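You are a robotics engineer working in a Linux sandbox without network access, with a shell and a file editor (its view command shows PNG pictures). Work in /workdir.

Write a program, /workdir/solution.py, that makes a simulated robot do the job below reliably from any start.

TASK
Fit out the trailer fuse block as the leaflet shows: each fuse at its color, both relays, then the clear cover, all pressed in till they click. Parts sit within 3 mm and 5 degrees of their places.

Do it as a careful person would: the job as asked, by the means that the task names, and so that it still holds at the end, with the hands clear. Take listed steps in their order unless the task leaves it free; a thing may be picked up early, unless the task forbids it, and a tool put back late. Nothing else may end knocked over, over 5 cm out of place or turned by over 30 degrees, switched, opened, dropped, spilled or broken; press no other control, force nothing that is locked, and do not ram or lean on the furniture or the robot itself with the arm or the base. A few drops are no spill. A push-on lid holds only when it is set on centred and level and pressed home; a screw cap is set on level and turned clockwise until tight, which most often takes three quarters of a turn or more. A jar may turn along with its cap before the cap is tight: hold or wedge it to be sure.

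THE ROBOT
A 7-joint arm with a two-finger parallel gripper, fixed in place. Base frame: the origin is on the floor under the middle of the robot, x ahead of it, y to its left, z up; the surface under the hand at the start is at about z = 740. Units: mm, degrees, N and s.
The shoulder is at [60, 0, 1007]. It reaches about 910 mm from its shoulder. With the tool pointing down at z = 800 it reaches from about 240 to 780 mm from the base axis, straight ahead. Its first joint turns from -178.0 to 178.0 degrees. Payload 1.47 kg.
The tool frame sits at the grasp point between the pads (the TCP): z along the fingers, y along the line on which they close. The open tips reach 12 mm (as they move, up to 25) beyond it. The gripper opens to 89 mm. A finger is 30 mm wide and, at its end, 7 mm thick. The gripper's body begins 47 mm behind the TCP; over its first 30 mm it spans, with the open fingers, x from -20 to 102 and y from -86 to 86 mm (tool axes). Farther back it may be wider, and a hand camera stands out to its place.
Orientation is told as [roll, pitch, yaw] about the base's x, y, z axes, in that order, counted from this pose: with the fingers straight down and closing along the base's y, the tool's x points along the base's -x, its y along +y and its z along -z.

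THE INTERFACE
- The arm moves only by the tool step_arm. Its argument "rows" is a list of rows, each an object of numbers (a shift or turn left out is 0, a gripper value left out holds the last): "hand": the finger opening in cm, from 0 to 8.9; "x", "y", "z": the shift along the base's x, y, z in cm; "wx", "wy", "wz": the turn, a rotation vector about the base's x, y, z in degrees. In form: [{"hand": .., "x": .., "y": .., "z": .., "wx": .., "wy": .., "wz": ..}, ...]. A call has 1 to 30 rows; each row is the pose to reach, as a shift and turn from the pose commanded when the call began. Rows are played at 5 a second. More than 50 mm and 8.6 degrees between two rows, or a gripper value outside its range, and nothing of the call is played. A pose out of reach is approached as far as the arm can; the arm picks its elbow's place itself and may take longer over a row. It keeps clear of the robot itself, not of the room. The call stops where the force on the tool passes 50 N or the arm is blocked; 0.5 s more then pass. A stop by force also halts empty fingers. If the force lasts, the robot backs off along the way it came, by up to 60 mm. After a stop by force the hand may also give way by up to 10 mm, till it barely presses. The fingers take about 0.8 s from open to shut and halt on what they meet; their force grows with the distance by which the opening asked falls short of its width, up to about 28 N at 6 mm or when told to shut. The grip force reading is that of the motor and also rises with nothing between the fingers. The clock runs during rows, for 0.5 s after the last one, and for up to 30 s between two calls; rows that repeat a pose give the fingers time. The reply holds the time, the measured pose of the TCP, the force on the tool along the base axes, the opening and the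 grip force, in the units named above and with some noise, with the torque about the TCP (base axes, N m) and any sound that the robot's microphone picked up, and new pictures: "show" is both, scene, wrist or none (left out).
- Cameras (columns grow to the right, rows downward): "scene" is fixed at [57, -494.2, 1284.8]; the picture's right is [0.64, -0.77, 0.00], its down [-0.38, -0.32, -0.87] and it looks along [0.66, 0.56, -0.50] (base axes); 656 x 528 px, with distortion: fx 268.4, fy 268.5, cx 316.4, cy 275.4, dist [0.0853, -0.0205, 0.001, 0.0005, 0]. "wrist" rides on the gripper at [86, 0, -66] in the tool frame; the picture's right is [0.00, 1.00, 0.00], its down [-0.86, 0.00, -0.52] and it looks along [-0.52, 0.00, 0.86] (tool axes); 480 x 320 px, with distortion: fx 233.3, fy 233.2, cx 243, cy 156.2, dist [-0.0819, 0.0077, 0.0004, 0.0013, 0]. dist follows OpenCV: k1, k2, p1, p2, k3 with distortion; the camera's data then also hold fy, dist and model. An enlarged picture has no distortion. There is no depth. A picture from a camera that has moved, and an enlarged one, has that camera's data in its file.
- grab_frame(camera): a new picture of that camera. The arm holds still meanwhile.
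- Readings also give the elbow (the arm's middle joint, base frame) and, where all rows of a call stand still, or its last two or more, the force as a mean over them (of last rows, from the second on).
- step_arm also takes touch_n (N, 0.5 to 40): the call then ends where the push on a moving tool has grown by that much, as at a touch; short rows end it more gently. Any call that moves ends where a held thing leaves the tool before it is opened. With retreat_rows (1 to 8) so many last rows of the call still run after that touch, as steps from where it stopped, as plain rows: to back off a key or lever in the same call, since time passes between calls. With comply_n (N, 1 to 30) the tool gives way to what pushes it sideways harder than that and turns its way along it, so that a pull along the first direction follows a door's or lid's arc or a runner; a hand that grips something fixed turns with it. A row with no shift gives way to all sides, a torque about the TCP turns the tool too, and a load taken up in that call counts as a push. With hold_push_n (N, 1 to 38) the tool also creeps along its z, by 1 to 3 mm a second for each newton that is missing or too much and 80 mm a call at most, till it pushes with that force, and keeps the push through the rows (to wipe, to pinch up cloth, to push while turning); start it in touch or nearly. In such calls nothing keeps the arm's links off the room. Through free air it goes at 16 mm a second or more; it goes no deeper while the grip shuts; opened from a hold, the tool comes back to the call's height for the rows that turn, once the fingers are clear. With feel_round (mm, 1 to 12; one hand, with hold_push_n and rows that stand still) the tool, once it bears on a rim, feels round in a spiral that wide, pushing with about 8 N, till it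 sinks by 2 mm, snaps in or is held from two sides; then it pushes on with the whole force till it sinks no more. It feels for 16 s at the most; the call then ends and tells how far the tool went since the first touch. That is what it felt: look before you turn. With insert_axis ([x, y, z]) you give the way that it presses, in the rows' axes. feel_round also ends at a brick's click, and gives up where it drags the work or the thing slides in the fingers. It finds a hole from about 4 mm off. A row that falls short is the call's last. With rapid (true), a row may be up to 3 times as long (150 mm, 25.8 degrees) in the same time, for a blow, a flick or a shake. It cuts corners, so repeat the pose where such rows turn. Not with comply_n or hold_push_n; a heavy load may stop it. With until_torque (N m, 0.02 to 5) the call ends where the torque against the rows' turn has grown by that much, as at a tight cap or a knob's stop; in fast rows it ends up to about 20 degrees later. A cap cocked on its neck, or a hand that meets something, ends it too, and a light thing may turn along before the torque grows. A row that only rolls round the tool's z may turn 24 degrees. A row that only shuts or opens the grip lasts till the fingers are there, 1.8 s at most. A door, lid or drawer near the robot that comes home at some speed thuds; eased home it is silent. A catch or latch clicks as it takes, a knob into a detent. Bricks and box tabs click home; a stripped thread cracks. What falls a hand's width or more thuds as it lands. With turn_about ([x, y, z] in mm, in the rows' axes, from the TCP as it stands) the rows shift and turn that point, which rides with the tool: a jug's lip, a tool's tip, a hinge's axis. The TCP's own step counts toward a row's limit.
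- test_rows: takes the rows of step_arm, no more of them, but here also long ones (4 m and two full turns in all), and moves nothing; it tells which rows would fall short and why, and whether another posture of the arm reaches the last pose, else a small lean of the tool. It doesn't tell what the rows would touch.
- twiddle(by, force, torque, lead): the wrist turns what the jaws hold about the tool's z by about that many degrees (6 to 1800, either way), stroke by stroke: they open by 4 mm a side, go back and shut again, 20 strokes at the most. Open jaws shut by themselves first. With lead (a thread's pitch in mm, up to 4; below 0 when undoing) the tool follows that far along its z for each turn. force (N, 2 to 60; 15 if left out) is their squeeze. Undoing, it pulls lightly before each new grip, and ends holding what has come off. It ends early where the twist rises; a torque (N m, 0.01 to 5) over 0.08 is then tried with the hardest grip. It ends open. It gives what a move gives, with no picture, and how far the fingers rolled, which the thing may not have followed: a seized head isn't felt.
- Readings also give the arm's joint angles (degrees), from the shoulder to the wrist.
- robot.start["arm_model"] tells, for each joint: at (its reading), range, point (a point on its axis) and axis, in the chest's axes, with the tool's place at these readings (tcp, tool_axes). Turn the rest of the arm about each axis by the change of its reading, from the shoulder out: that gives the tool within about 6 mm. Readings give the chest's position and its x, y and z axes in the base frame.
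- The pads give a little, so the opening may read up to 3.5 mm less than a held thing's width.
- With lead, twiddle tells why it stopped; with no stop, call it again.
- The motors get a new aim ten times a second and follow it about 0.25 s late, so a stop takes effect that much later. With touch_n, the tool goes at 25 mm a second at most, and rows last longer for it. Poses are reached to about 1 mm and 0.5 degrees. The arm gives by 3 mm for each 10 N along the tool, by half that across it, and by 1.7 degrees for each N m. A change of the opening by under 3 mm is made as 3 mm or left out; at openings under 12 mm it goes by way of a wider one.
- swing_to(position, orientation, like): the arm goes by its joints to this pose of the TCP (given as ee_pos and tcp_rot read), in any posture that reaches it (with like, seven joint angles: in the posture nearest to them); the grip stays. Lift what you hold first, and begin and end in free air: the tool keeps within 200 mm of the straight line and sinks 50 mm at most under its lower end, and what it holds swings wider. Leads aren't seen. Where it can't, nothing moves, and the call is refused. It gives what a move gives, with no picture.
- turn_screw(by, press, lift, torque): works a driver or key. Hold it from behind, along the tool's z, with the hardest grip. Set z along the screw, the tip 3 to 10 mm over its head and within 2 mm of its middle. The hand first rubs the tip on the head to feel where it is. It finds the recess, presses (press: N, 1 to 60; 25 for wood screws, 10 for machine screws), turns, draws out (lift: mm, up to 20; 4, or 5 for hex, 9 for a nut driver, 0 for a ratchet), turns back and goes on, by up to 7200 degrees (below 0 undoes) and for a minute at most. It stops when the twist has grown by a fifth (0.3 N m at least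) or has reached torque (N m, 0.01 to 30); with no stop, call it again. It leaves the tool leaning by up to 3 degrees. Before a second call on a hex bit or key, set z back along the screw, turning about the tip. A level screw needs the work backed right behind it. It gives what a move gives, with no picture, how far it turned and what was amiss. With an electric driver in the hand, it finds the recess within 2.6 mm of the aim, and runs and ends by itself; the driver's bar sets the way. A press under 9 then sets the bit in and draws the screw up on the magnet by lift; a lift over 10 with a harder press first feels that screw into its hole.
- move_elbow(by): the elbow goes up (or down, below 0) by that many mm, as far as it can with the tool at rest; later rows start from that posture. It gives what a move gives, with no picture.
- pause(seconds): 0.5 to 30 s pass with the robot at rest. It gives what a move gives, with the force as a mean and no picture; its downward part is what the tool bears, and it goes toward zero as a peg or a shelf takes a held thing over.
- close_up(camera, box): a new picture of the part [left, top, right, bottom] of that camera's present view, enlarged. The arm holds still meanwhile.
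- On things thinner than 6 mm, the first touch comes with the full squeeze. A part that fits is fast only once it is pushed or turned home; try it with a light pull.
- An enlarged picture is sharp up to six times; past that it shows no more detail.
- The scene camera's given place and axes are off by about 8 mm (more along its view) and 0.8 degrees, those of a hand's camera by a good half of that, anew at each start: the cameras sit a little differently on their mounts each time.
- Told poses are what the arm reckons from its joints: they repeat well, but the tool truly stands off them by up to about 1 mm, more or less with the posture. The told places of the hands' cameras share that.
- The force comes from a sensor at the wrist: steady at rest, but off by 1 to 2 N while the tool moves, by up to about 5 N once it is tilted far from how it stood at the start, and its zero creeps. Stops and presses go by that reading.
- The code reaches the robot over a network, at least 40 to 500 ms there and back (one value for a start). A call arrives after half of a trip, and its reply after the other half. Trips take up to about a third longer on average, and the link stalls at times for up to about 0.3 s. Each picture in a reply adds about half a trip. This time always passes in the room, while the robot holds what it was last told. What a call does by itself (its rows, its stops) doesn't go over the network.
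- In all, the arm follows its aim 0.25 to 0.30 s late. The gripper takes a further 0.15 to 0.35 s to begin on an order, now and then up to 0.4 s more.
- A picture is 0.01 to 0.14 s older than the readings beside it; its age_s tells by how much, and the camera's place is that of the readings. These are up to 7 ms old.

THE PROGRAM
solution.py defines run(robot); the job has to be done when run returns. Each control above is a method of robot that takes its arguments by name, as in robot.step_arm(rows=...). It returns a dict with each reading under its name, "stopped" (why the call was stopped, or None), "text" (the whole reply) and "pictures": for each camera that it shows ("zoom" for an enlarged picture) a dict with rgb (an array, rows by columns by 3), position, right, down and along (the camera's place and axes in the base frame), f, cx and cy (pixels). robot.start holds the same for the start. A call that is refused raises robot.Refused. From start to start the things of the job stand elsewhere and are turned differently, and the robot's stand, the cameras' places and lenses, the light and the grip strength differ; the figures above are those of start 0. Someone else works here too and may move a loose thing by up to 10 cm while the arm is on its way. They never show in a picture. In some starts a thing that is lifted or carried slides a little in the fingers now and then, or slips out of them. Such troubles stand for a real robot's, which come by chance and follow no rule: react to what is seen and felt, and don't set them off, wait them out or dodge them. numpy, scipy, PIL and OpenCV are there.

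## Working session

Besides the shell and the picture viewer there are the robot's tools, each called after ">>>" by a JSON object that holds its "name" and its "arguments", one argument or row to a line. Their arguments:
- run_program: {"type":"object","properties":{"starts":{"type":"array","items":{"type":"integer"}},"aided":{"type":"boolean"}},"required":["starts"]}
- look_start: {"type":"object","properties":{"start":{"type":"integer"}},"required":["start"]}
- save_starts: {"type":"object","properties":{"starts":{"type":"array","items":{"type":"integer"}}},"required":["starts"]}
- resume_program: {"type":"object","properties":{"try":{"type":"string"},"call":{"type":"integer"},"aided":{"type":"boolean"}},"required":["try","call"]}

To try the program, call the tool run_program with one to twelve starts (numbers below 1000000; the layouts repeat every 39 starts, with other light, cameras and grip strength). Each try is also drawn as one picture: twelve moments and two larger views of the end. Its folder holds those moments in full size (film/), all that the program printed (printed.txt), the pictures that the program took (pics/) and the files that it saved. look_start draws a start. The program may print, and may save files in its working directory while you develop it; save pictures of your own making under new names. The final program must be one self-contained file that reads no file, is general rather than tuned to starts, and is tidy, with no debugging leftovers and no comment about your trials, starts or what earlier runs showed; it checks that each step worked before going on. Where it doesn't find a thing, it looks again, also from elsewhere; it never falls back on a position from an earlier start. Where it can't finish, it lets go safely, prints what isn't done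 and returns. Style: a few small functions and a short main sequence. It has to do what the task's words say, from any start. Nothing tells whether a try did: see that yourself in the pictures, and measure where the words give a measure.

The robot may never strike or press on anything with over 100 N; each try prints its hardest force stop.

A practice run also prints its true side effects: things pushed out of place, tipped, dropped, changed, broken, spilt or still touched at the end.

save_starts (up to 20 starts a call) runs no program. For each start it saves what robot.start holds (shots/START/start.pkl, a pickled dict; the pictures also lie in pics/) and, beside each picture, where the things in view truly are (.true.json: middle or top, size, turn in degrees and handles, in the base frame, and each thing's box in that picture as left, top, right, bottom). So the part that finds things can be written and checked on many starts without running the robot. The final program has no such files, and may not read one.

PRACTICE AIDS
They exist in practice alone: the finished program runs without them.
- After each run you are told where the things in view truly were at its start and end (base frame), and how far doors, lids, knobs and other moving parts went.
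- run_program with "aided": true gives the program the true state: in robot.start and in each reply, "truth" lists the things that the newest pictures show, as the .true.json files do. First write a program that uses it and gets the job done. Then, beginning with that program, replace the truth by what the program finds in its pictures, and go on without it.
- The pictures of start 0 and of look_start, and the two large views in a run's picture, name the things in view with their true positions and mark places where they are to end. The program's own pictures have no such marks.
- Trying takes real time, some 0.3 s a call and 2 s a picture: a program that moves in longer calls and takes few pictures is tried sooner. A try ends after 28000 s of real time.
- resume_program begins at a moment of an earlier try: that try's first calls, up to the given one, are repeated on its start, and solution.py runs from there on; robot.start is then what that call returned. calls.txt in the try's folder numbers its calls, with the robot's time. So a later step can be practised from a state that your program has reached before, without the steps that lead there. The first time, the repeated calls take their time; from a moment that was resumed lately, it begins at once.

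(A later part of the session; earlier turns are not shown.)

```bash
cd /workdir && cat src/b_block.py src/c_vision.py
```

```text
# ---------------------------------------------------------------- finding the block
# The block's frame lies on the table under the middle of its row of sockets:
# x points away from the label, y along the row toward the first fuse.

FUSE_ROWS = 91.8 - 24.0 * np.arange(5)
RELAY_ROWS = (-42.1, -85.0)
LABEL = np.array([[-40.8, row - 0.2, 24.9] for row in FUSE_ROWS])
BAR_TOP = 47.0


def block_boxes(block):
    spans = {"board": ((-61, 76), 137, 11), "wires": ((25, 68), 127, 24), "base": ((-52, 33), 117, 25),
             "bar": ((-26, 26), 111, BAR_TOP)}
    return {name: Box(block @ shift([(near + far) / 2, 0, top / 2]), (far - near, 2 * half, top))
            for name, ((near, far), half, top) in spans.items()}


def block_pattern(scale):
    """A plain drawing of the block from above."""
    image = np.full((170, 300, 3), (180, 170, 155), np.uint8)
    patches = [((-62, 74), (-137, 137), (170, 130, 90)), ((-53, 32), (-117, 117), (55, 55, 60)),
               ((55, 66), (-125, 85), (50, 50, 50)), ((-52, -32), (-117, 117), (220, 220, 220))]
    patches += [((-50, -34), (row - 10, row + 10), (140, 120, 90)) for row in FUSE_ROWS]
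    patches += [((-14, 14), (row - 4, row + 4), (95, 80, 50)) for row in FUSE_ROWS]
    patches += [((-14, 14), (row - 12, row + 12), (110, 90, 55)) for row in RELAY_ROWS]
    for (x0, x1), (y0, y1), colour in patches:
        image[round(85 + x0):round(85 + x1), round(150 + y0):round(150 + y1)] = colour
    return cv2.resize(image, None, fx=1 / scale, fy=1 / scale, interpolation=cv2.INTER_AREA)


def match_block(view, around, size, yaws, scale):
    """The pose near `around` at which the picture is most like the block, and how much so."""
    pattern, found = block_pattern(scale), []
    border = np.median(view.rgb, (0, 1)).tolist()
    for yaw in yaws:
        frame = around @ turn(yaw * Z)
        image = view.laid_flat(view.rgb, frame @ shift(28 * Z), (size, size), scale, border, cv2.INTER_LINEAR)
        likeness = cv2.matchTemplate(image, pattern, cv2.TM_CCOEFF_NORMED)
        place = np.unravel_index(likeness.argmax(), likeness.shape)
        offset = (place + np.divide(pattern.shape[:2], 2)) * scale - size / 2
        found.append((likeness.max(), frame @ shift([*offset, 0])))
    return max(found, key=lambda match: match[0])


# ---------------------------------------------------------------- colours
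# A tint is (red against blue, green against both) on a log scale, counted from the table's.

TINTS = {"table": [(0, 0)], "wood": [(0.42, 0.04), (0.72, 0.13)], "paper": [(-0.11, -0.025)],
         "relay": [(-0.21, -0.04)], "cover": [(-0.15, 0.017)], "purple": [(-0.3, -0.35)],
         "green": [(-0.3, 0.4)], "blue": [(-0.75, -0.1)], "red": [(0.6, -0.38), (1.1, -0.6)],
         "yellow": [(0.62, 0.22), (1.1, 0.42)], "orange": [(0.68, -0.07), (1.1, 0.03), (1.6, 0.17)]}
FUSE_COLOURS = ("green", "blue", "yellow", "red", "orange")


def blurred(image, sigma):
    return cv2.GaussianBlur(image, (0, 0), sigma)


def log_colours(view):
    return np.log(view.rgb.astype(np.float32) + 8)


def tints_of(view):
    """Each pixel's tint. Where red is overexposed, it is taken to be at least as on the table."""
    red, green, blue = np.moveaxis(blurred(log_colours(view), 1.2), -1, 0)
    warmth, greenness = view.camera.table_tint
    red = np.where(red > np.log(250), np.maximum(red, green + warmth / 2 - greenness), red)
    return np.stack([red - blue - warmth, green - (red + blue) / 2 - greenness], -1)


def likeness(view, name):
    """How much each pixel has the tint `name` rather than another one, from 0 to 1."""
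    warmth, greenness = np.moveaxis(tints_of(view), -1, 0)
    rivals = ("table", "wood") if name == "paper" else set(TINTS) - {name, "paper"}
    own, other = (np.min([np.hypot(warmth - a, 3.5 * (greenness - b)) for key in keys for a, b in TINTS[key]], 0)
                  for keys in ([name], rivals))
    like = np.clip(0.5 + (other - own) / 0.12, 0, 1)
    if name in ("relay", "paper"):
        grey = blurred(view.rgb.mean(-1), 1.2)
        like *= np.clip((grey / np.median(grey) - 0.52) / 0.15, 0, 1)
    return like.astype(np.float32)


def silhouette(view, boxes):
    """The pixels that these boxes take up."""
    mask = np.zeros(view.rgb.shape[:2], np.uint8)
    for box in boxes:
        corners = np.clip(view.project(box.corners()), -20000, 20000).round().astype(np.int32)
        cv2.fillConvexPoly(mask, cv2.convexHull(corners), 1)
    return mask > 0


def tidied(view, mask, gap, thinnest):
    """The mask with gaps of up to `gap` mm filled, and without what is thinner than `thinnest` mm."""
    mask = mask.astype(np.uint8)
    for operation, width in ((cv2.MORPH_CLOSE, gap), (cv2.MORPH_OPEN, thinnest)):
        side = int(width * view.focal / (view.pose[2, 3] - TABLE)) | 1
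        mask = cv2.morphologyEx(mask, operation, cv2.getStructuringElement(cv2.MORPH_ELLIPSE, (side, side)))
    return mask


def blobs(view, name, height, widths, areas, hidden=()):
    """Middles of the patches of a tint whose area lies within `areas`, laid onto the level at `height`."""
    mask = tidied(view, (likeness(view, name) > 0.5) & ~silhouette(view, hidden), *widths)
    middles = []
    for contour in cv2.findContours(mask, cv2.RETR_EXTERNAL, cv2.CHAIN_APPROX_SIMPLE)[0]:
        outline = view.on_level(cv2.convexHull(contour)[:, 0], height)
        moments = cv2.moments(outline[:, :2].astype(np.float32))
        if areas[0] < moments["m00"] < areas[1]:
            middles.append(np.array([moments["m10"] / moments["m00"], moments["m01"] / moments["m00"], height]))
    return middles


def clutter(view, hidden, cleared):
    """A map of the heights of what is not bare table; `hidden` boxes block the sight, `cleared` ones count as gone."""
    ignored = silhouette(view, [*hidden, *cleared])
    things = (likeness(view, "table") < 0.25) & ~ignored
    heights = Room.WOOD * tidied(view, things, 1.5, 3)
    heights[tidied(view, things & (likeness(view, "wood") < 0.3), 3, 6) > 0] = Room.PARTS
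    heights[silhouette(view, hidden)] = 255
    heights[silhouette(view, cleared)] = 0
    return view.laid_flat(heights, Room.MAP, Room.MAP_SIZE)


def calibrate(camera, views, block):
    """Refines the block's pose and the camera's mounting by the label's coloured squares.

    Returns the pose and the colours in the order of the sockets.
    """
    sightings = []
    for view, colour in product(views, FUSE_COLOURS):
        for middle in blobs(view, colour, TABLE + LABEL[0, 2], (0.4, 0.8), (270, 430)):
            place = carry(inverse(block), middle)
            if abs(place[0] - LABEL[0, 0]) < 14 and LABEL[-1, 1] - 20 < place[1] < LABEL[0, 1] + 20:
                sightings.append((view, colour, view.project(middle), place[1]))
    rows = {colour: [row for _, seen, _, row in sightings if seen == colour] for colour in FUSE_COLOURS}
    if min(map(len, rows.values())) < 2:
        raise Setback("the label is not in clear view")
    colours = sorted(rows, key=lambda colour: -np.median(rows[colour]))

    def misfit(values):
        camera.correction = shift(values[:3]) @ turn(values[3:6])
        squares = carry(block @ flat_pose(*values[6:8], 0, values[8]), LABEL)
        errors = [(view.on_level(pixel, squares[0, 2]) - squares[colours.index(colour)])[:2]
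                  for view, colour, pixel, _ in sightings]
        return np.r_[np.ravel(errors), values[:3] / 12, values[3:6] / 1.2]

    values = least_squares(misfit, np.zeros(9), loss="soft_l1", f_scale=0.4).x
    if np.median(np.abs(misfit(values))) > 0.7:
        raise Setback("the label does not fit the block")
    return block @ flat_pose(*values[6:8], 0, values[8]), colours


# ---------------------------------------------------------------- fitting shapes to pictures

class Shape:
    """A box, with blades below it, as points along its edges. Its frame is at the box's middle."""

    def __init__(self, size, blades=(), blade_width=0.0, blade_length=0.0, clear=False):
        self.size, self.blade_length, self.clear = np.array(size, float), blade_length, clear
        half, edges = self.size / 2, []
        for axis, first, second in product(range(3), (-1, 1), (-1, 1)):
            along, one, other = np.roll(np.eye(3), -axis, 0) * [[1], [first], [second]]
            count = int(np.ceil(9 * half[axis] / half.max()))
            for share in (np.arange(count) + 0.5) / count * 1.8 - 0.9:
                edges.append([(share * along + one + other) * half, along, one, other])
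        for (x, y), side in product(blades, (-0.5, 0.5)):
            for share in (0.2, 0.45, 0.7):
                edges.append([[x + side * blade_width, y, -half[2] - share * blade_length], Z, 0 * Z, 0 * Z])
            edges.append([[x + side * 2, y, -half[2] - blade_length], X, 0 * Z, 0 * Z])
        self.points, self.along, *self.faces = np.array(edges, float).transpose(1, 0, 2)
        self.is_blade = norm(self.faces[0]) == 0
        tips = [[x + side * blade_width, y, -half[2] - blade_length] for x, y in blades for side in (-0.5, 0.5)]
        self.corners = np.vstack([Box(np.eye(4), size).corners(), *tips])

    def hull(self, pose, margin=0.0):
        """A box round the whole thing."""
        return Box(pose @ shift(-self.blade_length / 2 * Z), self.size + self.blade_length * Z + 2 * margin)

    def seen_from(self, eyes):
        """How well each edge point shows from each eye, and whether it lies on the outline."""
        sight = unit(eyes[:, None] - self.points)
        one, other = ((sight * face).sum(-1) for face in self.faces)
        outline = one * other < 0
        weight = np.where(outline, 1, np.clip(np.minimum(one, other) / 0.3, 0.5 * self.clear, 0.6))
        rays, starts = sight[:, self.is_blade] + 1e-9, self.points[self.is_blade]
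        near, far = (-self.size / 2 - starts) / rays, (self.size / 2 - starts) / rays
        weight[:, self.is_blade] = np.maximum(np.minimum(near, far).max(-1), 0) > np.maximum(near, far).min(-1)
        return weight * np.sqrt(1 - np.minimum((sight * self.along).sum(-1) ** 2, 1)), outline


FUSE = Shape((29.2, 8.9, 21.6), grid((-8, 8), [0]), 8.0, 12.7)
RELAY = Shape((30.0, 24.0, 27.0), grid((-8.5, 8.5), (-6.8, 6.8)), 6.3, 11.0)
COVER = Shape((59.0, 227.0, 51.0), clear=True)
SHEET = Shape((1.0, 420.0, 297.0))
ON_TABLE, UPRIGHT, FREELY = (1, 1, 0, 0, 0, 1), (1, 1, 1, 0, 0, 1), (1,) * 6


def edge_field(view, like, sigma):
    """Per pixel: the edge's strength as a doubled-angle vector, and the slope of the likeness."""
    image = blurred(np.dstack([log_colours(view), like]), sigma)
    down, right = (2.5 * sigma * slope for slope in np.gradient(image, axis=(0, 1)))
    doubled = np.stack([(right ** 2 - down ** 2)[..., :3].sum(-1), 2 * (right * down)[..., :3].sum(-1)], -1)
    step = np.sqrt(norm(doubled))[..., None] + 1e-6
    return np.dstack([doubled / (step * (step + 0.2)), right[..., 3], down[..., 3]]).astype(np.float32)


def agreement(shape, poses, view, field):
    """For each pose: the support that the picture gives its edges, and how much of them is in view."""
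    relative = inverse(view.pose) @ poses
    weight, outline = shape.seen_from(-np.einsum("nij,ni->nj", relative[:, :3, :3], relative[:, :3, 3]))
    points, along = carry(relative, shape.points), shape.along @ np.swapaxes(relative[:, :3, :3], 1, 2)
    spots = points[..., :2] / np.maximum(points[..., 2:], 1)
    normal = unit(along[..., :2] - spots * along[..., 2:])[..., ::-1] * (1, -1)
    inward = np.sign((normal * (relative[:, None, :2, 3] / relative[:, None, 2:3, 3] - spots)).sum(-1))
    pixels = (view.centre + view.focal * spots).astype(np.float32)
    weight *= (np.abs(pixels / view.rgb.shape[1::-1] - 0.5) < 0.495).all(-1)
    values = cv2.remap(field, pixels, None, cv2.INTER_LINEAR)
    nx, ny = np.moveaxis(normal, -1, 0)
    edge = np.maximum(values[..., 0] * (nx * nx - ny * ny) + values[..., 1] * 2 * nx * ny, 0)
    colour = outline * inward * (values[..., 2] * nx + values[..., 3] * ny)
    return (weight * (edge + 0.5 * colour)).sum(1), weight.sum(1)


def fit(shape, tint, views, poses, freedom, scales, axes=np.eye(3)):
    """Moves each of `poses` till the shape's edges lie on the pictures' edges, from coarse to fine.

    `freedom` tells which shifts and turns along `axes` are allowed. Returns the best pose and its quality.
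    """
    poses, likes = np.reshape(poses, (-1, 4, 4)), [likeness(view, tint) for view in views]
    steps = np.array(freedom) * np.repeat([1, 130 / shape.size.max()], 3)

    def moved(start, change):
        result = turn(change[:, 3:] @ axes.T) @ start
        result[:, :3, 3] = start[:, :3, 3] + change[:, :3] @ axes.T
        return result

    def scores(candidates):
        support, shown = np.sum([agreement(shape, candidates, *pair) for pair in zip(views, fields)], 0)
        return support - 0.3 * shown, support / (shown + 5)

    for scale in scales:
        sigmas = [max(1, scale * view.focal / norm((view.pose - poses[0])[:3, 3])) for view in views]
        fields = [edge_field(*parts) for parts in zip(views, likes, sigmas)]
        for spread in scale * np.geomspace(1.3, 0.4, 8):
            change = RANDOM.normal(0, spread, (len(poses), 32, 6)) * steps
            score = scores(moved(np.repeat(poses, 32, 0), change.reshape(-1, 6)))[0].reshape(-1, 32)
            best = np.argsort(-score, 1)[:, :5, None]
            poses = moved(poses, np.take_along_axis(change, best, 1).mean(1))
        poses = poses[np.argsort(-scores(poses)[0])[:max(3, len(poses) // 3)]]
    return poses[0], scores(poses[:1])[1][0]
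```

```bash
cd /workdir && cat src/d_find.py src/e_plan.py
```

```text
# ---------------------------------------------------------------- finding the loose things

LYING, ON_EDGE, ON_HEAD = turn(90 * X), turn(90 * Y), turn(180 * X)
STANCES = (LYING, 360), (ON_EDGE, 360), (np.eye(4), 180), (ON_HEAD, 180)


def resting(shape, pose):
    """The pose moved up or down till the shape touches the table."""
    return shift((TABLE - carry(pose, shape.corners)[:, 2].min()) * Z) @ pose


def lies_on_table(shape, pose, tolerance):
    return abs((resting(shape, pose) - pose)[2, 3]) < tolerance


def meeting_point(views, points):
    """The place nearest to the rays from each view through its point."""
    eyes = np.array([view.pose[:3, 3] for view in views])
    rays = unit(np.array(points) - eyes)
    across = np.eye(3) - rays[:, :, None] * rays[:, None, :]
    return np.linalg.solve(across.sum(0), np.einsum("nij,nj->i", across, eyes))


def fit_level(shape, tint, views, pose):
    """Fits once more; what is nearly level, or nearly on the table, is taken to be exactly so."""
    axis = pose[:3, np.abs(pose[2, :3]).argmax()]
    freedom = FREELY
    if abs(axis[2]) > np.cos(np.radians(9)):
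        levelled = turn(np.degrees(np.cross(axis * np.sign(axis[2]), Z))) @ pose
        pose, freedom = pose_of(levelled[:3, :3], pose[:3, 3]), UPRIGHT
        if lies_on_table(shape, pose, 4.5):
            pose, freedom = resting(shape, pose), ON_TABLE
    return fit(shape, tint, views, pose, freedom, (0.8, 0.4))


def fit_part(shape, tint, views, middle):
    """The pose of a fuse or relay near `middle`, however it lies or stands, and the quality of the fit."""
    starts = [flat_pose(*middle, yaw) @ stance for stance, arc in STANCES for yaw in range(0, arc, 30)]
    pose = fit(shape, tint, views, starts, FREELY, (3, 1.6, 0.8))[0]
    starts = [pose @ turn(yaw * Z) @ stance for stance, arc in STANCES for yaw in range(0, arc, 90)]
    return fit_level(shape, tint, views, fit(shape, tint, views, starts, FREELY, (1, 0.7, 0.4))[0])


def fit_cover(views, middle):
    starts = [flat_pose(*middle, yaw) for yaw in range(0, 180, 15)]
    pose = fit(COVER, "cover", views, starts, UPRIGHT, (9, 5, 2.5))[0]
    return fit_level(COVER, "cover", views, fit(COVER, "cover", views, pose, FREELY, (2.5, 1.5, 0.8))[0])


def fit_leaflet(views, block):
    """A box that holds the leaflet, which stands behind the block and leans back, and the quality of the fit."""
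    starts = [block @ flat_pose(x, y, 132, yaw) @ turn(27 * Y)
              for x, y, yaw in grid((190, 245, 300), range(-240, 241, 80), (-16, 0, 16))]
    sheet, quality = fit(SHEET, "paper", views, starts, ON_TABLE, (20, 10, 5, 2.5))
    return Box(sheet @ shift(72 * X), (150, 426, 303)), quality


# ---------------------------------------------------------------- planning grasps

HOVER = 55 * Z
TIP_GAP = 0.8
WRIST, WRIST_REACH = -247 * Z, 722


@dataclass
class Transfer:
    """A way to take a part and set it down: the tool's pose in the part's frame, and where the part ends."""
    grasp: np.ndarray
    widths: tuple
    opening: float
    goal: np.ndarray
    pick_posture: np.ndarray
    place_posture: np.ndarray


def up_across(axis):
    """The steepest upward direction that is square to `axis`."""
    return unit(Z - axis * axis[..., 2:])


def grasps_across(shape, pose, axis, roll):
    """Tool poses, in the part's frame, that close along one of its axes or `roll` degrees off it."""
    level = np.cross(pose[:3, axis], up_across(pose[:3, axis]))
    closing = carry(turn(roll * level), pose[:3, axis])
    up = up_across(closing)
    sideways = (0, 25, -25, 50, -50) if shape is COVER else (0, 6, -6, 12, -12)
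    lean, sign, side, lift = grid(np.radians(np.arange(-66, 67, 4)), (1, -1), sideways, (0, 5, 10, 15)).T[..., None]
    along, across = level * np.sin(lean) - up * np.cos(lean), sign * closing
    tips = pose[:3, 3] + 8 * along + side * level + lift * up
    tools = pose_of(np.stack([np.cross(across, along), across, along], -1), tips - tip_length(shape.size[axis]) * along)
    return inverse(pose) @ tools


def kept_above(grasps, pose, floor, width, opening):
    """The grasps, shifted on the part at `pose` so that the finger tips stay above `floor`."""
    tools = pose @ grasps
    lowest = carry(tools, grid((-15, 15), (-opening / 2 - 7, opening / 2 + 7), [tip_length(width)]))[..., 2].min(1)
    up = up_across(tools[:, :3, 1])
    return inverse(pose) @ shift(up * np.maximum(floor - lowest, 0)[:, None] / up[:, 2:]) @ tools


def pad_area(shape, grasps, axis):
    """How much of the part's side lies under the finger that has the poorer hold."""
    counts = [2 if k == axis else 31 if side > 100 else 11 for k, side in enumerate(shape.size)]
    points = grid(*(np.linspace(-0.47, 0.47, count) for count in counts)) * shape.size
    x, _, z = np.moveaxis(carry(inverse(grasps), points), -1, 0)
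    tip = tip_length(shape.size[axis])
    under = (np.abs(x) < 15) & (z < tip) & (z > tip - 35)
    shares = [under[:, side * points[:, axis] > 0].mean(1) for side in (1, -1)]
    return np.min(shares, 0) * shape.size.prod() / shape.size[axis]


def hand_gaps(room, tools, opening, touching=("table",)):
    """Gaps round the fingers, which may come close to `touching`, and round the rest of the hand."""
    fingers, hand = finger_balls(opening), hand_balls(opening)
    return (room.clearance(carry(tools, fingers[:, :3]), 0, touching),
            room.clearance(carry(tools, hand[:, :3]), hand[:, 3]))


def transfer_options(arm, shape, pose, goal, floor, rolls):
    """Grasps that are free both at `pose` and at `goal`, as (cost, grasp, widths, opening, goal)."""
    for axis, spare, roll in product((0,) if shape is COVER else (0, 1), (12, 6), rolls):
        if abs(pose[2, axis]) > 0.6 or abs(goal[2, axis]) > 0.6:
            continue
        width, widest = shape.size[axis], shape.size[axis] + 0.65 * abs(roll)
        opening, grasps = widest + spare, grasps_across(shape, pose, axis, roll)
        grasps = grasps[(goal @ grasps)[:, 2, 2] < -0.35]
        for frame, level in ((pose, TABLE + TIP_GAP), (goal, floor)):
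            grasps = kept_above(grasps, frame, level, width, opening)
        area = pad_area(shape, grasps, axis)
        usable = area > (220 if shape is COVER else 42)
        usable &= norm(carry(pose @ grasps, WRIST) - arm.chain.shoulder) < WRIST_REACH
        usable &= (shape.hull(np.eye(4)).distance(carry(grasps, BODY[:, :3])) - BODY[:, 3]).min(1) > 8
        grasps, area = grasps[usable], area[usable]
        fingers, hand = np.min([hand_gaps(arm.room, pose @ grasps, opening),
                                *(hand_gaps(arm.room, goal @ grasps, gap, ("table", "bar")) for gap in (width, opening))], 0)
        lean = np.degrees(np.arccos(-np.array([(frame @ grasps)[:, 2, 2] for frame in (pose, goal)]).clip(-1, 1)))
        off_middle = norm(carry(grasps, 15 * Z))
        costs = (6000 / area + 6 * (6 - fingers).clip(0) + 3 * (10 - hand).clip(0) + 0.3 * lean.sum(0)
                 + 0.5 * off_middle + 3 * (12 - spare))
        for index in np.flatnonzero((fingers > 1) & (hand > 3)):
            yield costs[index], grasps[index], (width - 4, widest + 2.5), opening, goal


def plan_transfer(arm, shape, pose, goals, floor, rolls=(0,)):
    """The best way to bring a part from `pose` to one of `goals`, or None."""
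    options = sorted((option for goal in goals for option in transfer_options(arm, shape, pose, goal, floor, rolls)),
                     key=lambda option: option[0])
    for first in range(0, min(len(options), 600), 100):
        batch = options[first:first + 100]
        picks, pick_costs = arm.approaches(np.array([pose @ option[1] for option in batch]), HOVER)
        places, place_costs = arm.approaches(np.array([option[4] @ option[1] for option in batch]), HOVER)
        costs = np.array([option[0] for option in batch]) + 0.4 * (pick_costs + place_costs) + 0.08 * norm(picks - places)
        best = costs.argmin()
        if np.isfinite(costs[best]):
            return Transfer(*batch[best][1:], picks[best], places[best])
    return None


def fingertip_poses(point, leans, outward):
    """Poses of the shut fingers with their lowest edge on `point`, leaning outward by each of `leans`."""
    poses = []
    for lean, yaw in product(leans, range(0, 360, 30)):
        tool = turn(lean * np.cross(outward, Z)) @ turn(yaw * Z) @ pose_of(FINGERS_DOWN)
        corners = carry(tool, grid((-15, 15), (-7, 7), [tip_length(0)]))
        lowest = corners[corners[:, 2] < corners[:, 2].min() + 0.5].mean(0)
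        poses.append(shift(point - lowest) @ tool)
    return np.array(poses)


def plan_slide(arm, shape, pose):
    """How to slide a part into the open or into reach with a finger on its top: tool pose, posture, shift."""
    outline = carry(pose, np.vstack([shape.points, shape.corners]))
    top = np.r_[pose[:2, 3], pose[2, 3] + (shape.size / 2 / np.maximum(np.abs(pose[2, :3]), 1e-6)).min()]
    outward = unit((top - arm.chain.shoulder) * [1, 1, 0])
    headings = np.radians(np.arange(0, 360, 10))
    slides = np.vstack([length * np.c_[np.cos(headings), np.sin(headings), 0 * headings] for length in (30, 60, 110)])
    swept = outline + slides[:, None, None] * np.linspace(0.15, 1, 8)[:, None, None]
    gaps = arm.room.clearance(swept * [1, 1, 0] + (TABLE + 5) * Z, 0, ("table",))
    too_far = (norm((top + slides - arm.chain.shoulder)[:, :2]) - 680).clip(0)
    costs = too_far + 0.1 * norm(slides) - gaps[:, -1].clip(0, 25) - 8 * gaps.clip(-10, 4).sum(1)
    asides = (0, 95, -95) if shape is COVER else (0,)
    tools = np.vstack([fingertip_poses(top + aside * pose[:3, 1], (0, 15, 25, 35, 48, 60), outward) for aside in asides])
    postures, awkward = arm.approaches(tools, HOVER)
    awkward += 150 * norm(tools[:, :2, 2])
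    for slide in slides[np.argsort(costs)[:12]]:
        gaps = np.min([hand_gaps(arm.room, shift(share * slide) @ tools, 0) for share in (0, 0.5, 1)], (0, 1))
        total = np.where(gaps > 1.5, awkward - 10 * gaps.clip(0, 6), np.inf)
        if np.isfinite(total.min()):
            return tools[total.argmin()], postures[total.argmin()], slide
    return None


def wedged_side(room, pose):
    """The way toward the holder's middle, if a fuse sticks in the holder's edge rather than in a slot; else None."""
    if pose[2, 2] < 0.7 or not 27 < pose[2, 3] - TABLE < 46:
        return None
    across = unit(pose[:3, 0] * [1, 1, 0])
    probes = grid((22, 26), range(-14, 15, 4)) @ [across, np.cross(Z, across)]
    one, other = (np.mean(room.heights[tuple(room.cells(pose[:3, 3] + side * probes).T)] > 0) for side in (1, -1))
    return np.sign(one - other) * across if abs(one - other) > 0.6 else None


def plan_pry(arm, pose, inward):
    """How to grip a wedged fuse by its ends and lean it over its holder: tool pose, posture, lean."""
    hinge, tips = np.cross(Z, inward), np.r_[pose[:2, 3], TABLE + 20]
    tools = np.array([pose_of(np.transpose([side * hinge, side * inward, -Z]), tips + tip_length(29) * Z)
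                      for side in (1, -1)])
    postures, costs = arm.approaches(tools, HOVER)
    for lean in (35, 25, 15):
        leant = shift(tips + 22 * inward) @ turn(lean * hinge) @ shift(-tips - 22 * inward) @ tools
        total = np.where(hand_gaps(arm.room, leant, 29)[1] > 3, costs + arm.approaches(leant, 0 * Z)[1], np.inf)
        if np.isfinite(total.min()):
            return tools[total.argmin()], postures[total.argmin()], lean
    return None
```

```bash
cd /workdir && cat src/f_job.py
```

```text
# ---------------------------------------------------------------- the job

@dataclass
class Part:
    name: str
    tint: str
    shape: Shape
    seat: np.ndarray

    def offset_from_seat(self, pose):
        """How far a pose is off the seat: sideways, upward, and turned."""
        relative = inverse(self.seat) @ pose
        turned = min(norm(turn_between(relative, turn(yaw * Z))) for yaw in (0, 180))
        return norm(relative[:2, 3]), relative[2, 3], turned

    def stands_in_seat(self, pose):
        sideways, upward, turned = self.offset_from_seat(pose)
        return sideways < 4 and -4 < upward < 14 and turned < 10

    def goals(self):
        """Where the part is let go of, just short of its click."""
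        return [shift((2 if self.shape is COVER else 5) * Z) @ self.seat @ turn(yaw * Z) for yaw in (0, 180)]


class Bench:
    """Knows where the block and the loose things are."""

    def __init__(self, arm):
        self.arm, self.room, self.camera = arm, arm.room, Camera(arm)
        self.block, self.guesses, self.fitted, self.seated_height = None, {}, [], 0.0

    def find_block(self):
        """Looks around from high up till a view centred on the block confirms it."""
        self.room.boxes["leaflet"] = Box(shift([700, 0, TABLE]), (1000, 2000, 540))
        shoulder = self.arm.chain.shoulder * [1, 1, 0]
        side = np.sign(self.arm.pose[1, 3])
        for heading in side * np.array([0, 30, -30, 60, -60]):
            frame = shift(shoulder) @ turn(heading * Z) @ shift([500, 0, TABLE])
            for _ in range(2):
                target = frame[:3, 3]
                eye = shoulder + 450 * unit(unit((target - shoulder) * [1, 1, 0]) + 0.5 * X) + 1260 * Z
                view = self.camera.look(target, eye - target, 1000)
                score, frame = match_block(view, frame, 900, range(-60, 61, 5), 5)
                score, frame = match_block(view, frame, 400, range(-4, 5), 2.5)
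                if score > 0.7 and norm(frame[:3, 3] - target) < 120:
                    return frame
                if score < 0.55:
                    break
        raise Setback("the fuse block is not in sight")

    def fence(self, block):
        """Takes the block as the middle of the workplace and keeps the arm inside it."""
        self.block = block
        self.room.boxes.update(block_boxes(block))
        for name, middle in (("back", [1430, 0, 0]), ("left", [0, 1600, 0]), ("right", [0, -1750, 0])):
            self.room.boxes[name] = Box(block @ shift(middle), (2000, 2000, 4000))

    def overview(self, back=0):
        """Pictures that cover the workplace."""
        axes = self.block[:3, :3]
        spots = (-120, 380), (150, 380), (150, 0), (170, -360), (-120, -360), (-120, 0)
        return self.camera.look_round([(carry(self.block, [x, y, 0]), axes @ [-x / 2 - back, -0.15 * y, 430], axes @ X)
                                       for x, y in spots], 1000)

    def read_label(self, rise):
        """Views the label from several sides; returns its colours in the order of the sockets."""
        axes, label = self.block[:3, :3], carry(self.block, LABEL.mean(0))
        views = []
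        for aside, offset, spin in ((100, [0, 0, 220], 0), (-100, [0, 0, 220], 0), (0, [-20, -80, 180], -70),
                                    (0, [-70, 0, 320], 0), (0, [-20, 80, 180], 70)):
            with suppress(NoWay):
                self.camera.aim_at(label + axes @ Y * aside, axes @ offset + rise * Z, carry(turn(spin * Z), axes @ X))
                views.append(self.camera.shoot(label, 150))
        block, colours = calibrate(self.camera, views, self.block)
        self.fence(block)
        return colours

    def get_bearings(self, rise):
        """Finds the block, the leaflet and the loose things; returns the parts in the order of fitting."""
        self.fence(self.find_block())
        self.room.boxes["leaflet"] = Box(self.block @ shift([310, 0, 0]), (400, 900, 540))
        views = self.overview()
        self.camera.table_tint += np.median([tints_of(view)[::4, ::4] for view in views], (0, 1, 2))
        colours = self.read_label(rise)
        leaflet, quality = fit_leaflet(views, self.block)
        if quality > 0.4:
            self.room.boxes["leaflet"] = leaflet
        self.take_stock(views)
        return self.parts_list(colours)

    def parts_list(self, colours):
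        seat = lambda row, height: self.block @ shift([0, row, height])
        return ([Part(f"{colour} fuse", colour, FUSE, seat(row, 52.0)) for colour, row in zip(colours, FUSE_ROWS)]
                + [Part(f"relay {n + 1}", "relay", RELAY, seat(row, 54.9)) for n, row in enumerate(RELAY_ROWS)]
                + [Part("cover", "cover", COVER, seat(0, 50.0))])

    def sightings(self, view, tint):
        """Places where a view shows something that may be a loose part of this tint."""
        label = Box(self.block @ shift(LABEL[0] * [1, 0, 1]), (26, 240, 1))
        hidden = [label, *(self.room.boxes[name] for name in ("leaflet", *self.fitted))]
        if tint == "cover":
            return blobs(view, tint, TABLE + 35, (7.5, 15), (3000, 40000), hidden[1:2])
        widths, areas = ((6, 12), (400, 2600)) if tint == "relay" else ((10, 5), (120, 1600))
        return blobs(view, tint, TABLE + 15, widths, areas, hidden)

    def map_clutter(self, view, cleared=()):
        names = ("leaflet", "cover", "board", "wires", "base", "bar", *self.fitted)
        boxes = [self.room.boxes[name] for name in names if name in self.room.boxes]
        boxes = [Box(box.pose, np.add(box.size, 4)) for box in boxes]
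        self.room.note(clutter(view, boxes, cleared), [Box(box.pose, np.add(box.size, 6)) for box in boxes])

    def take_stock(self, views):
        """Notes where parts may lie, the likeliest places first, and what else is on the table."""
        for tint in (*FUSE_COLOURS, "relay", "cover"):
            places = [place for view in views for place in self.sightings(view, tint)]
            local = [carry(inverse(self.block), place) for place in places]
            doubt = [(abs(x) < 60 and abs(y) < 120) + 2 * (abs(x - 30) > 320 or abs(y) > 580) for x, y, _ in local]
            self.guesses[tint] = []
            for index in np.argsort(doubt, kind="stable"):
                if all(norm(places[index] - known) > 35 for known in self.guesses[tint]):
                    self.guesses[tint].append(places[index])
        if self.guesses["cover"]:
            starts = [flat_pose(*place[:2], TABLE + 25.5, yaw) for place in self.guesses["cover"] for yaw in range(0, 180, 20)]
            pose = fit(COVER, "cover", views, starts, ON_TABLE, (20, 10, 5, 2.5))[0]
            self.room.boxes["cover"] = COVER.hull(pose, 2)
            self.guesses["cover"].insert(0, pose[:3, 3])
        for view in views:
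            self.map_clutter(view)

    def inspect(self, part, guess):
        """Looks at a place from three sides; returns the pose of the part there, or None."""
        nearest = lambda view, place: min(self.sightings(view, part.tint), key=lambda seen: norm(seen - place), default=None)
        span, height = (290, 370) if part.shape is COVER else (90, 330)
        for _ in range(3):
            wide = self.camera.look(guess, height * Z, 1000)
            guess, aimed = nearest(wide, guess), guess
            if guess is None:
                return None
            if norm((guess - aimed)[:2]) < 35:
                break
        outward = unit((guess - self.arm.chain.shoulder) * [1, 1, 0])
        views = [self.camera.shoot(guess, span)]
        views += self.camera.look_round([(guess, side * np.cross(Z, outward) - 50 * outward + (height - 80) * Z, None)
                                         for side in (125, -125)], span)
        seen = [(view, place) for view in views if (place := nearest(view, guess)) is not None]
        middle = meeting_point(*zip(*seen)) if len(seen) > 1 else guess
        if part.shape is COVER:
            pose, quality = fit_cover(views, middle - 25 * Z)
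            self.room.boxes.pop("cover", None)
        else:
            pose, quality = fit_part(part.shape, part.tint, views, middle - (0.35 * part.shape.size[1]) * Z)
        if quality < 0.33:
            return None
        self.map_clutter(wide, [part.shape.hull(pose, 2)])
        return pose

    def locate(self, part):
        """The part's pose; where it is not at any noted place, the whole workplace is searched anew."""
        for back in (None, 0, 120):
            if back is not None:
                self.take_stock(self.overview(back))
            guesses = self.guesses[part.tint]
            while guesses:
                with suppress(NoWay):
                    pose = self.inspect(part, guesses.pop(0))
                    if pose is not None:
                        guesses.insert(0, pose[:3, 3])
                        return pose
        return None

    def note_fitted(self, part):
        self.guesses[part.tint].pop(0)
        self.room.boxes[part.name] = Box(part.seat, part.shape.size)
        self.fitted.append(part.name)

    def free_spots(self, shape):
        """Poses on the open table before the block, the roomiest first: the cover upright, other parts lying."""
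        stance, probes = (np.eye(4), shape.points) if shape is COVER else (LYING, grid([0], [0], range(0, 161, 40)))
        poses = np.array([resting(shape, self.block @ flat_pose(x, y, 0, yaw) @ stance)
                          for x, y, yaw in grid(range(-210, -100, 20), range(-330, 331, 30), (0, 180))])
        gaps = self.room.clearance(carry(poses, probes), 0, ("table",))
        radius = norm(poses[:, :2, 3] - self.arm.chain.shoulder[:2])
        return poses[np.argsort(0.1 * np.abs(radius - 400) - gaps.clip(0, 60) + RANDOM.uniform(0, 4, len(poses)))]


def height_over(arm, goal):
    return (arm.pose - goal)[2, 3]


def touch_down(arm, goal, beyond, force):
    """Lowers the tool to `goal` and `beyond` mm past it, till it touches; returns its height over `goal`."""
    if not arm.move(shift(10 * Z) @ goal, step=5, touch_n=force + 3):
        arm.move(shift(-beyond * Z) @ goal, step=1.5, touch_n=force)
    return height_over(arm, goal)


def check_place(bench, part, pose):
    """Looks at a fuse or relay from where the hand hovers; returns its exact pose, unless it has been moved."""
    view = bench.camera.shoot(pose[:3, 3], 65)
    seen, quality = fit(part.shape, part.tint, [view], [pose] * 3, ON_TABLE, (2, 1, 0.4))
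    if quality < 0.3 or norm((seen - pose)[:3, 3]) > 7 or norm(turn_between(seen, pose)) > 8:
        raise Setback("it is no longer where it was")
    return seen if lies_on_table(part.shape, pose, 0.1) else pose


def check_grip(arm, widths):
    if not widths[0] < arm.opening < widths[1]:
        raise Setback(f"the fingers stand {arm.opening:.0f} mm apart")


def pick_up(bench, part, pose, plan):
    """Grips the part; returns its pose in the tool's frame."""
    arm = bench.arm
    arm.travel(shift(HOVER) @ pose @ plan.grasp, plan.pick_posture)
    arm.grip(plan.opening)
    if part.shape is not COVER:
        pose = check_place(bench, part, pose)
    goal = pose @ plan.grasp
    arm.move(shift(HOVER) @ goal)
    tip_height = carry(goal, finger_balls(plan.opening)[:, :3])[:, 2].min() - TABLE
    to_table = tip_height < 2.5
    height = touch_down(arm, goal, tip_height + 3 if to_table else 0, 3)
    if height > (2.5 if to_table else 4):
        raise Setback("the fingers met something beside it")
    if to_table:
        pose = shift((height + tip_height) * Z) @ pose
        arm.move_by(tip_height * Z)
    arm.grip(0)
    check_grip(arm, plan.widths)
    held = inverse(arm.pose) @ pose
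    held[1, 3] = 0
    return held


def lay(arm, plan, goal):
    """Lowers the held part onto the table."""
    if touch_down(arm, goal, 10, 3) > 12:
        raise Setback("something lies in its way")


def insert(arm, plan, goal):
    """Works the held part into its socket till it stands, trying a little to each side where it does not go in."""
    along_pads = np.cross(Z, goal[:3, 1])
    for offset in (0, 3, -3, 6, -6):
        aim = shift(offset * along_pads) @ goal
        arm.move(shift(height_over(arm, goal) * Z) @ aim)
        touched = touch_down(arm, aim, 0, 4)
        if touched < 12:
            for force in (10, 16, 1.5):
                arm.push(force)
        check_grip(arm, plan.widths)
        height = height_over(arm, goal)
        if height < np.clip(touched - 2.5, 2, 7):
            return
        arm.move_by(max(5, 18 - height) * Z)
    raise Setback("it does not go in")


def put_down(bench, part, pose, held):
    """Sets the held part down at a free spot of the table, the same way up as at `pose`."""
    arm, shape = bench.arm, part.shape
    arm.move_by(max(0, TABLE + 130 - arm.pose[2, 3]) * Z, step=10)
    for spot in bench.free_spots(shape)[:12]:
        poses = np.array([resting(shape, pose_of((turn(yaw * Z) @ pose)[:3, :3], spot[:3, 3])) for yaw in range(0, 360, 20)])
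        tools = poses @ inverse(held)
        postures, costs = arm.approaches(tools, HOVER)
        gaps = np.min([*hand_gaps(bench.room, tools, arm.opening + 12),
                       bench.room.clearance(carry(poses, shape.points), 8, ("table",))], 0)
        costs = np.where(gaps > 3, costs, np.inf)
        with suppress(NoWay):
            if np.isfinite(costs.min()):
                arm.travel(shift(HOVER) @ tools[costs.argmin()], postures[costs.argmin()])
                return touch_down(arm, tools[costs.argmin()], 10, 3)
    return arm.move_by(-140 * Z, step=5, touch_n=4)


def transfer(bench, part, pose, plan, set_down):
    """Takes the part, carries it to its goal and lets go of it there; after a setback it goes back on the table."""
    arm, size = bench.arm, part.shape.size
    held, arm.clicked = pick_up(bench, part, pose, plan), False
    arm.load = np.c_[carry(held, np.linspace(-0.4, 0.4, 5)[:, None] * size * Y), [0.75 * size[0]] * 5]
    try:
        if arm.move_by(HOVER, step=5, touch_n=30):
            raise Setback(arm.reply["stopped"])
        arm.travel(shift(HOVER) @ plan.goal @ inverse(held), plan.place_posture)
        check_grip(arm, plan.widths)
        set_down(arm, plan, plan.goal @ inverse(held))
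    except Setback:
        arm.grip(0)
        if arm.opening > 5:
            put_down(bench, part, pose, held)
        raise
    finally:
        arm.load = NO_LOAD
        bench.guesses[part.tint][0] = np.r_[(arm.pose @ held)[:2, 3], TABLE + 25]
    arm.grip(plan.opening)
    arm.move_by(HOVER, step=15)


def press_home(bench, part):
    """Presses the part in with the shut fingers till it clicks, then feels how deep it sits."""
    arm = bench.arm
    top = part.seat @ shift((part.shape.size[2] / 2 + tip_length(0)) * Z)
    tools = np.array([top @ turn(yaw * Z) @ pose_of(FINGERS_DOWN) for yaw in (0, 180)])
    postures, costs = arm.approaches(tools, HOVER)
    costs += 10 * (15 - hand_gaps(bench.room, tools, 0)[1]).clip(0)
    goal = tools[costs.argmin()]
    arm.grip(0)
    arm.travel(shift(HOVER) @ goal, postures[costs.argmin()])
    height = touch_down(arm, goal, 5, 3)
    if -4.5 < height < 14:
        for force in (16, 22, 28, 34, 38, 38):
            arm.push(force)
            if arm.clicked:
                break
        else:
            arm.move_by(-4 * Z, step=0.5)
        arm.push(5)
        height = height_over(arm, goal)
    arm.move_by(HOVER)
    if abs(height - bench.seated_height) > (4 if arm.clicked else 0.8):
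        raise Setback("it did not click home")
    bench.seated_height = height


def slide_out(bench, part, pose):
    """Slides a part that the fingers cannot get round into the open."""
    arm, plan = bench.arm, plan_slide(bench.arm, part.shape, pose)
    if plan is None:
        raise Setback("it is out of reach")
    tool, posture, slide = plan
    arm.grip(0)
    arm.travel(shift(HOVER) @ tool, posture)
    if abs(touch_down(arm, tool, 6, 3)) < 5:
        arm.move_by(slide, step=5, hold_push_n=5, insert_axis=[0, 0, -1])
        bench.guesses[part.tint][0] = pose[:3, 3] + slide
    arm.move_by(HOVER)


def pry_out(bench, part, pose, inward):
    """Levers a wedged fuse out over a finger tip that bears on its holder, slowly, and lays it on the table."""
    arm, hinge, plan = bench.arm, np.cross(Z, inward), plan_pry(bench.arm, pose, inward)
    if plan is None:
        raise Setback("it is wedged out of reach")
    tool, posture, lean = plan
    arm.travel(shift(HOVER) @ tool, posture)
    for _ in range(6):
        arm.grip(FUSE.size[0] + 12)
        unloaded = arm.reply["contact_force"][2]
        if abs(touch_down(arm, tool, 5, 3)) > 4.5:
            raise Setback("the finger did not land on the holder")
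        arm.move_by(Z)
        arm.grip(0)
        check_grip(arm, (FUSE.size[0] - 4, FUSE.size[0] + 4))
        tips = carry(arm.pose, tip_length(arm.opening) * Z)
        blade = carry(inverse(arm.pose), tips + 12 * inward - 6 * Z)
        for _ in range(lean // 5):
            arm.rock(tips + (arm.opening / 2 + 7) * inward, 5 * hinge, hold_push_n=14, insert_axis=[0, 0, -1])
        arm.push(1.5)
        for left in (3, 2, 1):
            arm.rock(carry(arm.pose, blade), turn_between(arm.pose, tool) / left)
        tool[:2, 3] = arm.pose[:2, 3]
        arm.move_by(15 * Z)
        if unloaded - arm.reply["contact_force"][2] < 1:
            held = shift(10 * Z) @ turn(90 * Z) @ pose_of(FINGERS_DOWN)
            put_down(bench, part, arm.pose @ turn(45 * Y) @ held, held)
            bench.guesses[part.tint][0] = np.r_[arm.pose[:2, 3], TABLE + 15]
            return let_go(arm)
        arm.move_by(-20 * Z, step=2, touch_n=3)
    raise Setback("it is still wedged")


def plan_insertion(bench, part, pose):
    return plan_transfer(bench.arm, part.shape, pose, part.goals(), TABLE + BAR_TOP + 1.5)


def lay_out(bench, part, pose):
    """Lays a part where it can be taken the right way for its socket; tells whether there was a way to."""
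    shape = part.shape
    rolls = (0, 12, -12, 24, -24) if shape is COVER else (0,)
    spots = (spot for spot in bench.free_spots(shape)[:50] if plan_insertion(bench, part, spot))
    for spot in islice(spots, 4):
        goals = [resting(shape, spot @ turn(spin * Z)) for spin in range(0, 360, 180 if abs(pose[2, 0]) < 0.6 else 90)]
        plan = plan_transfer(bench.arm, shape, pose, goals, TABLE + 2, rolls)
        if plan and plan_insertion(bench, part, plan.goal):
            transfer(bench, part, pose, plan, lay)
            return True
    return False


def let_go(arm):
    """Opens the fingers a little, unless they are shut and empty, and lifts the hand clear."""
    if arm.opening > 3:
        arm.grip(min(arm.opening + 10, 89))
    arm.move_by(max(0, TABLE + 160 - arm.pose[2, 3]) * Z, step=15)


def survey(bench):
    """The parts to fit, in their order; None if the block and its label cannot be made out."""
    for rise in (0, 50, 100):
        try:
            return bench.get_bearings(rise)
        except Setback as setback:
            print(f"Looking again: {setback}")
    return None


def place(bench, part, pose):
    """Takes one step toward having the part stand in its socket; tells whether it does so now."""
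    if part.stands_in_seat(pose):
        return True
    if part.shape is FUSE and (inward := wedged_side(bench.room, pose)) is not None:
        pry_out(bench, part, pose, inward)
    elif plan := plan_insertion(bench, part, pose):
        transfer(bench, part, pose, plan, insert)
        return True
    elif not lay_out(bench, part, pose):
        slide_out(bench, part, pose)
    return False


def install(bench, part):
    """Brings one part into its socket and presses it home; tells whether that succeeded."""
    bench.arm.clicked = False
    for _ in range(10):
        try:
            pose = bench.locate(part)
            if pose is None:
                return False
            if place(bench, part, pose):
                press_home(bench, part)
                bench.note_fitted(part)
                return True
        except Setback as setback:
            print(f"{part.name}: {setback}")
            let_go(bench.arm)
    return False


def run(robot):
    bench = Bench(Arm(robot, Room()))
    parts = survey(bench)
    if parts is None:
        print("Not done: nothing is fitted, as the fuse block was not found.")
        return
    while parts and install(bench, parts[0]):
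        parts = parts[1:]
    let_go(bench.arm)
    print("Not done: " + ", ".join(part.name for part in parts) if parts else "The fuse block is fitted out.")
```

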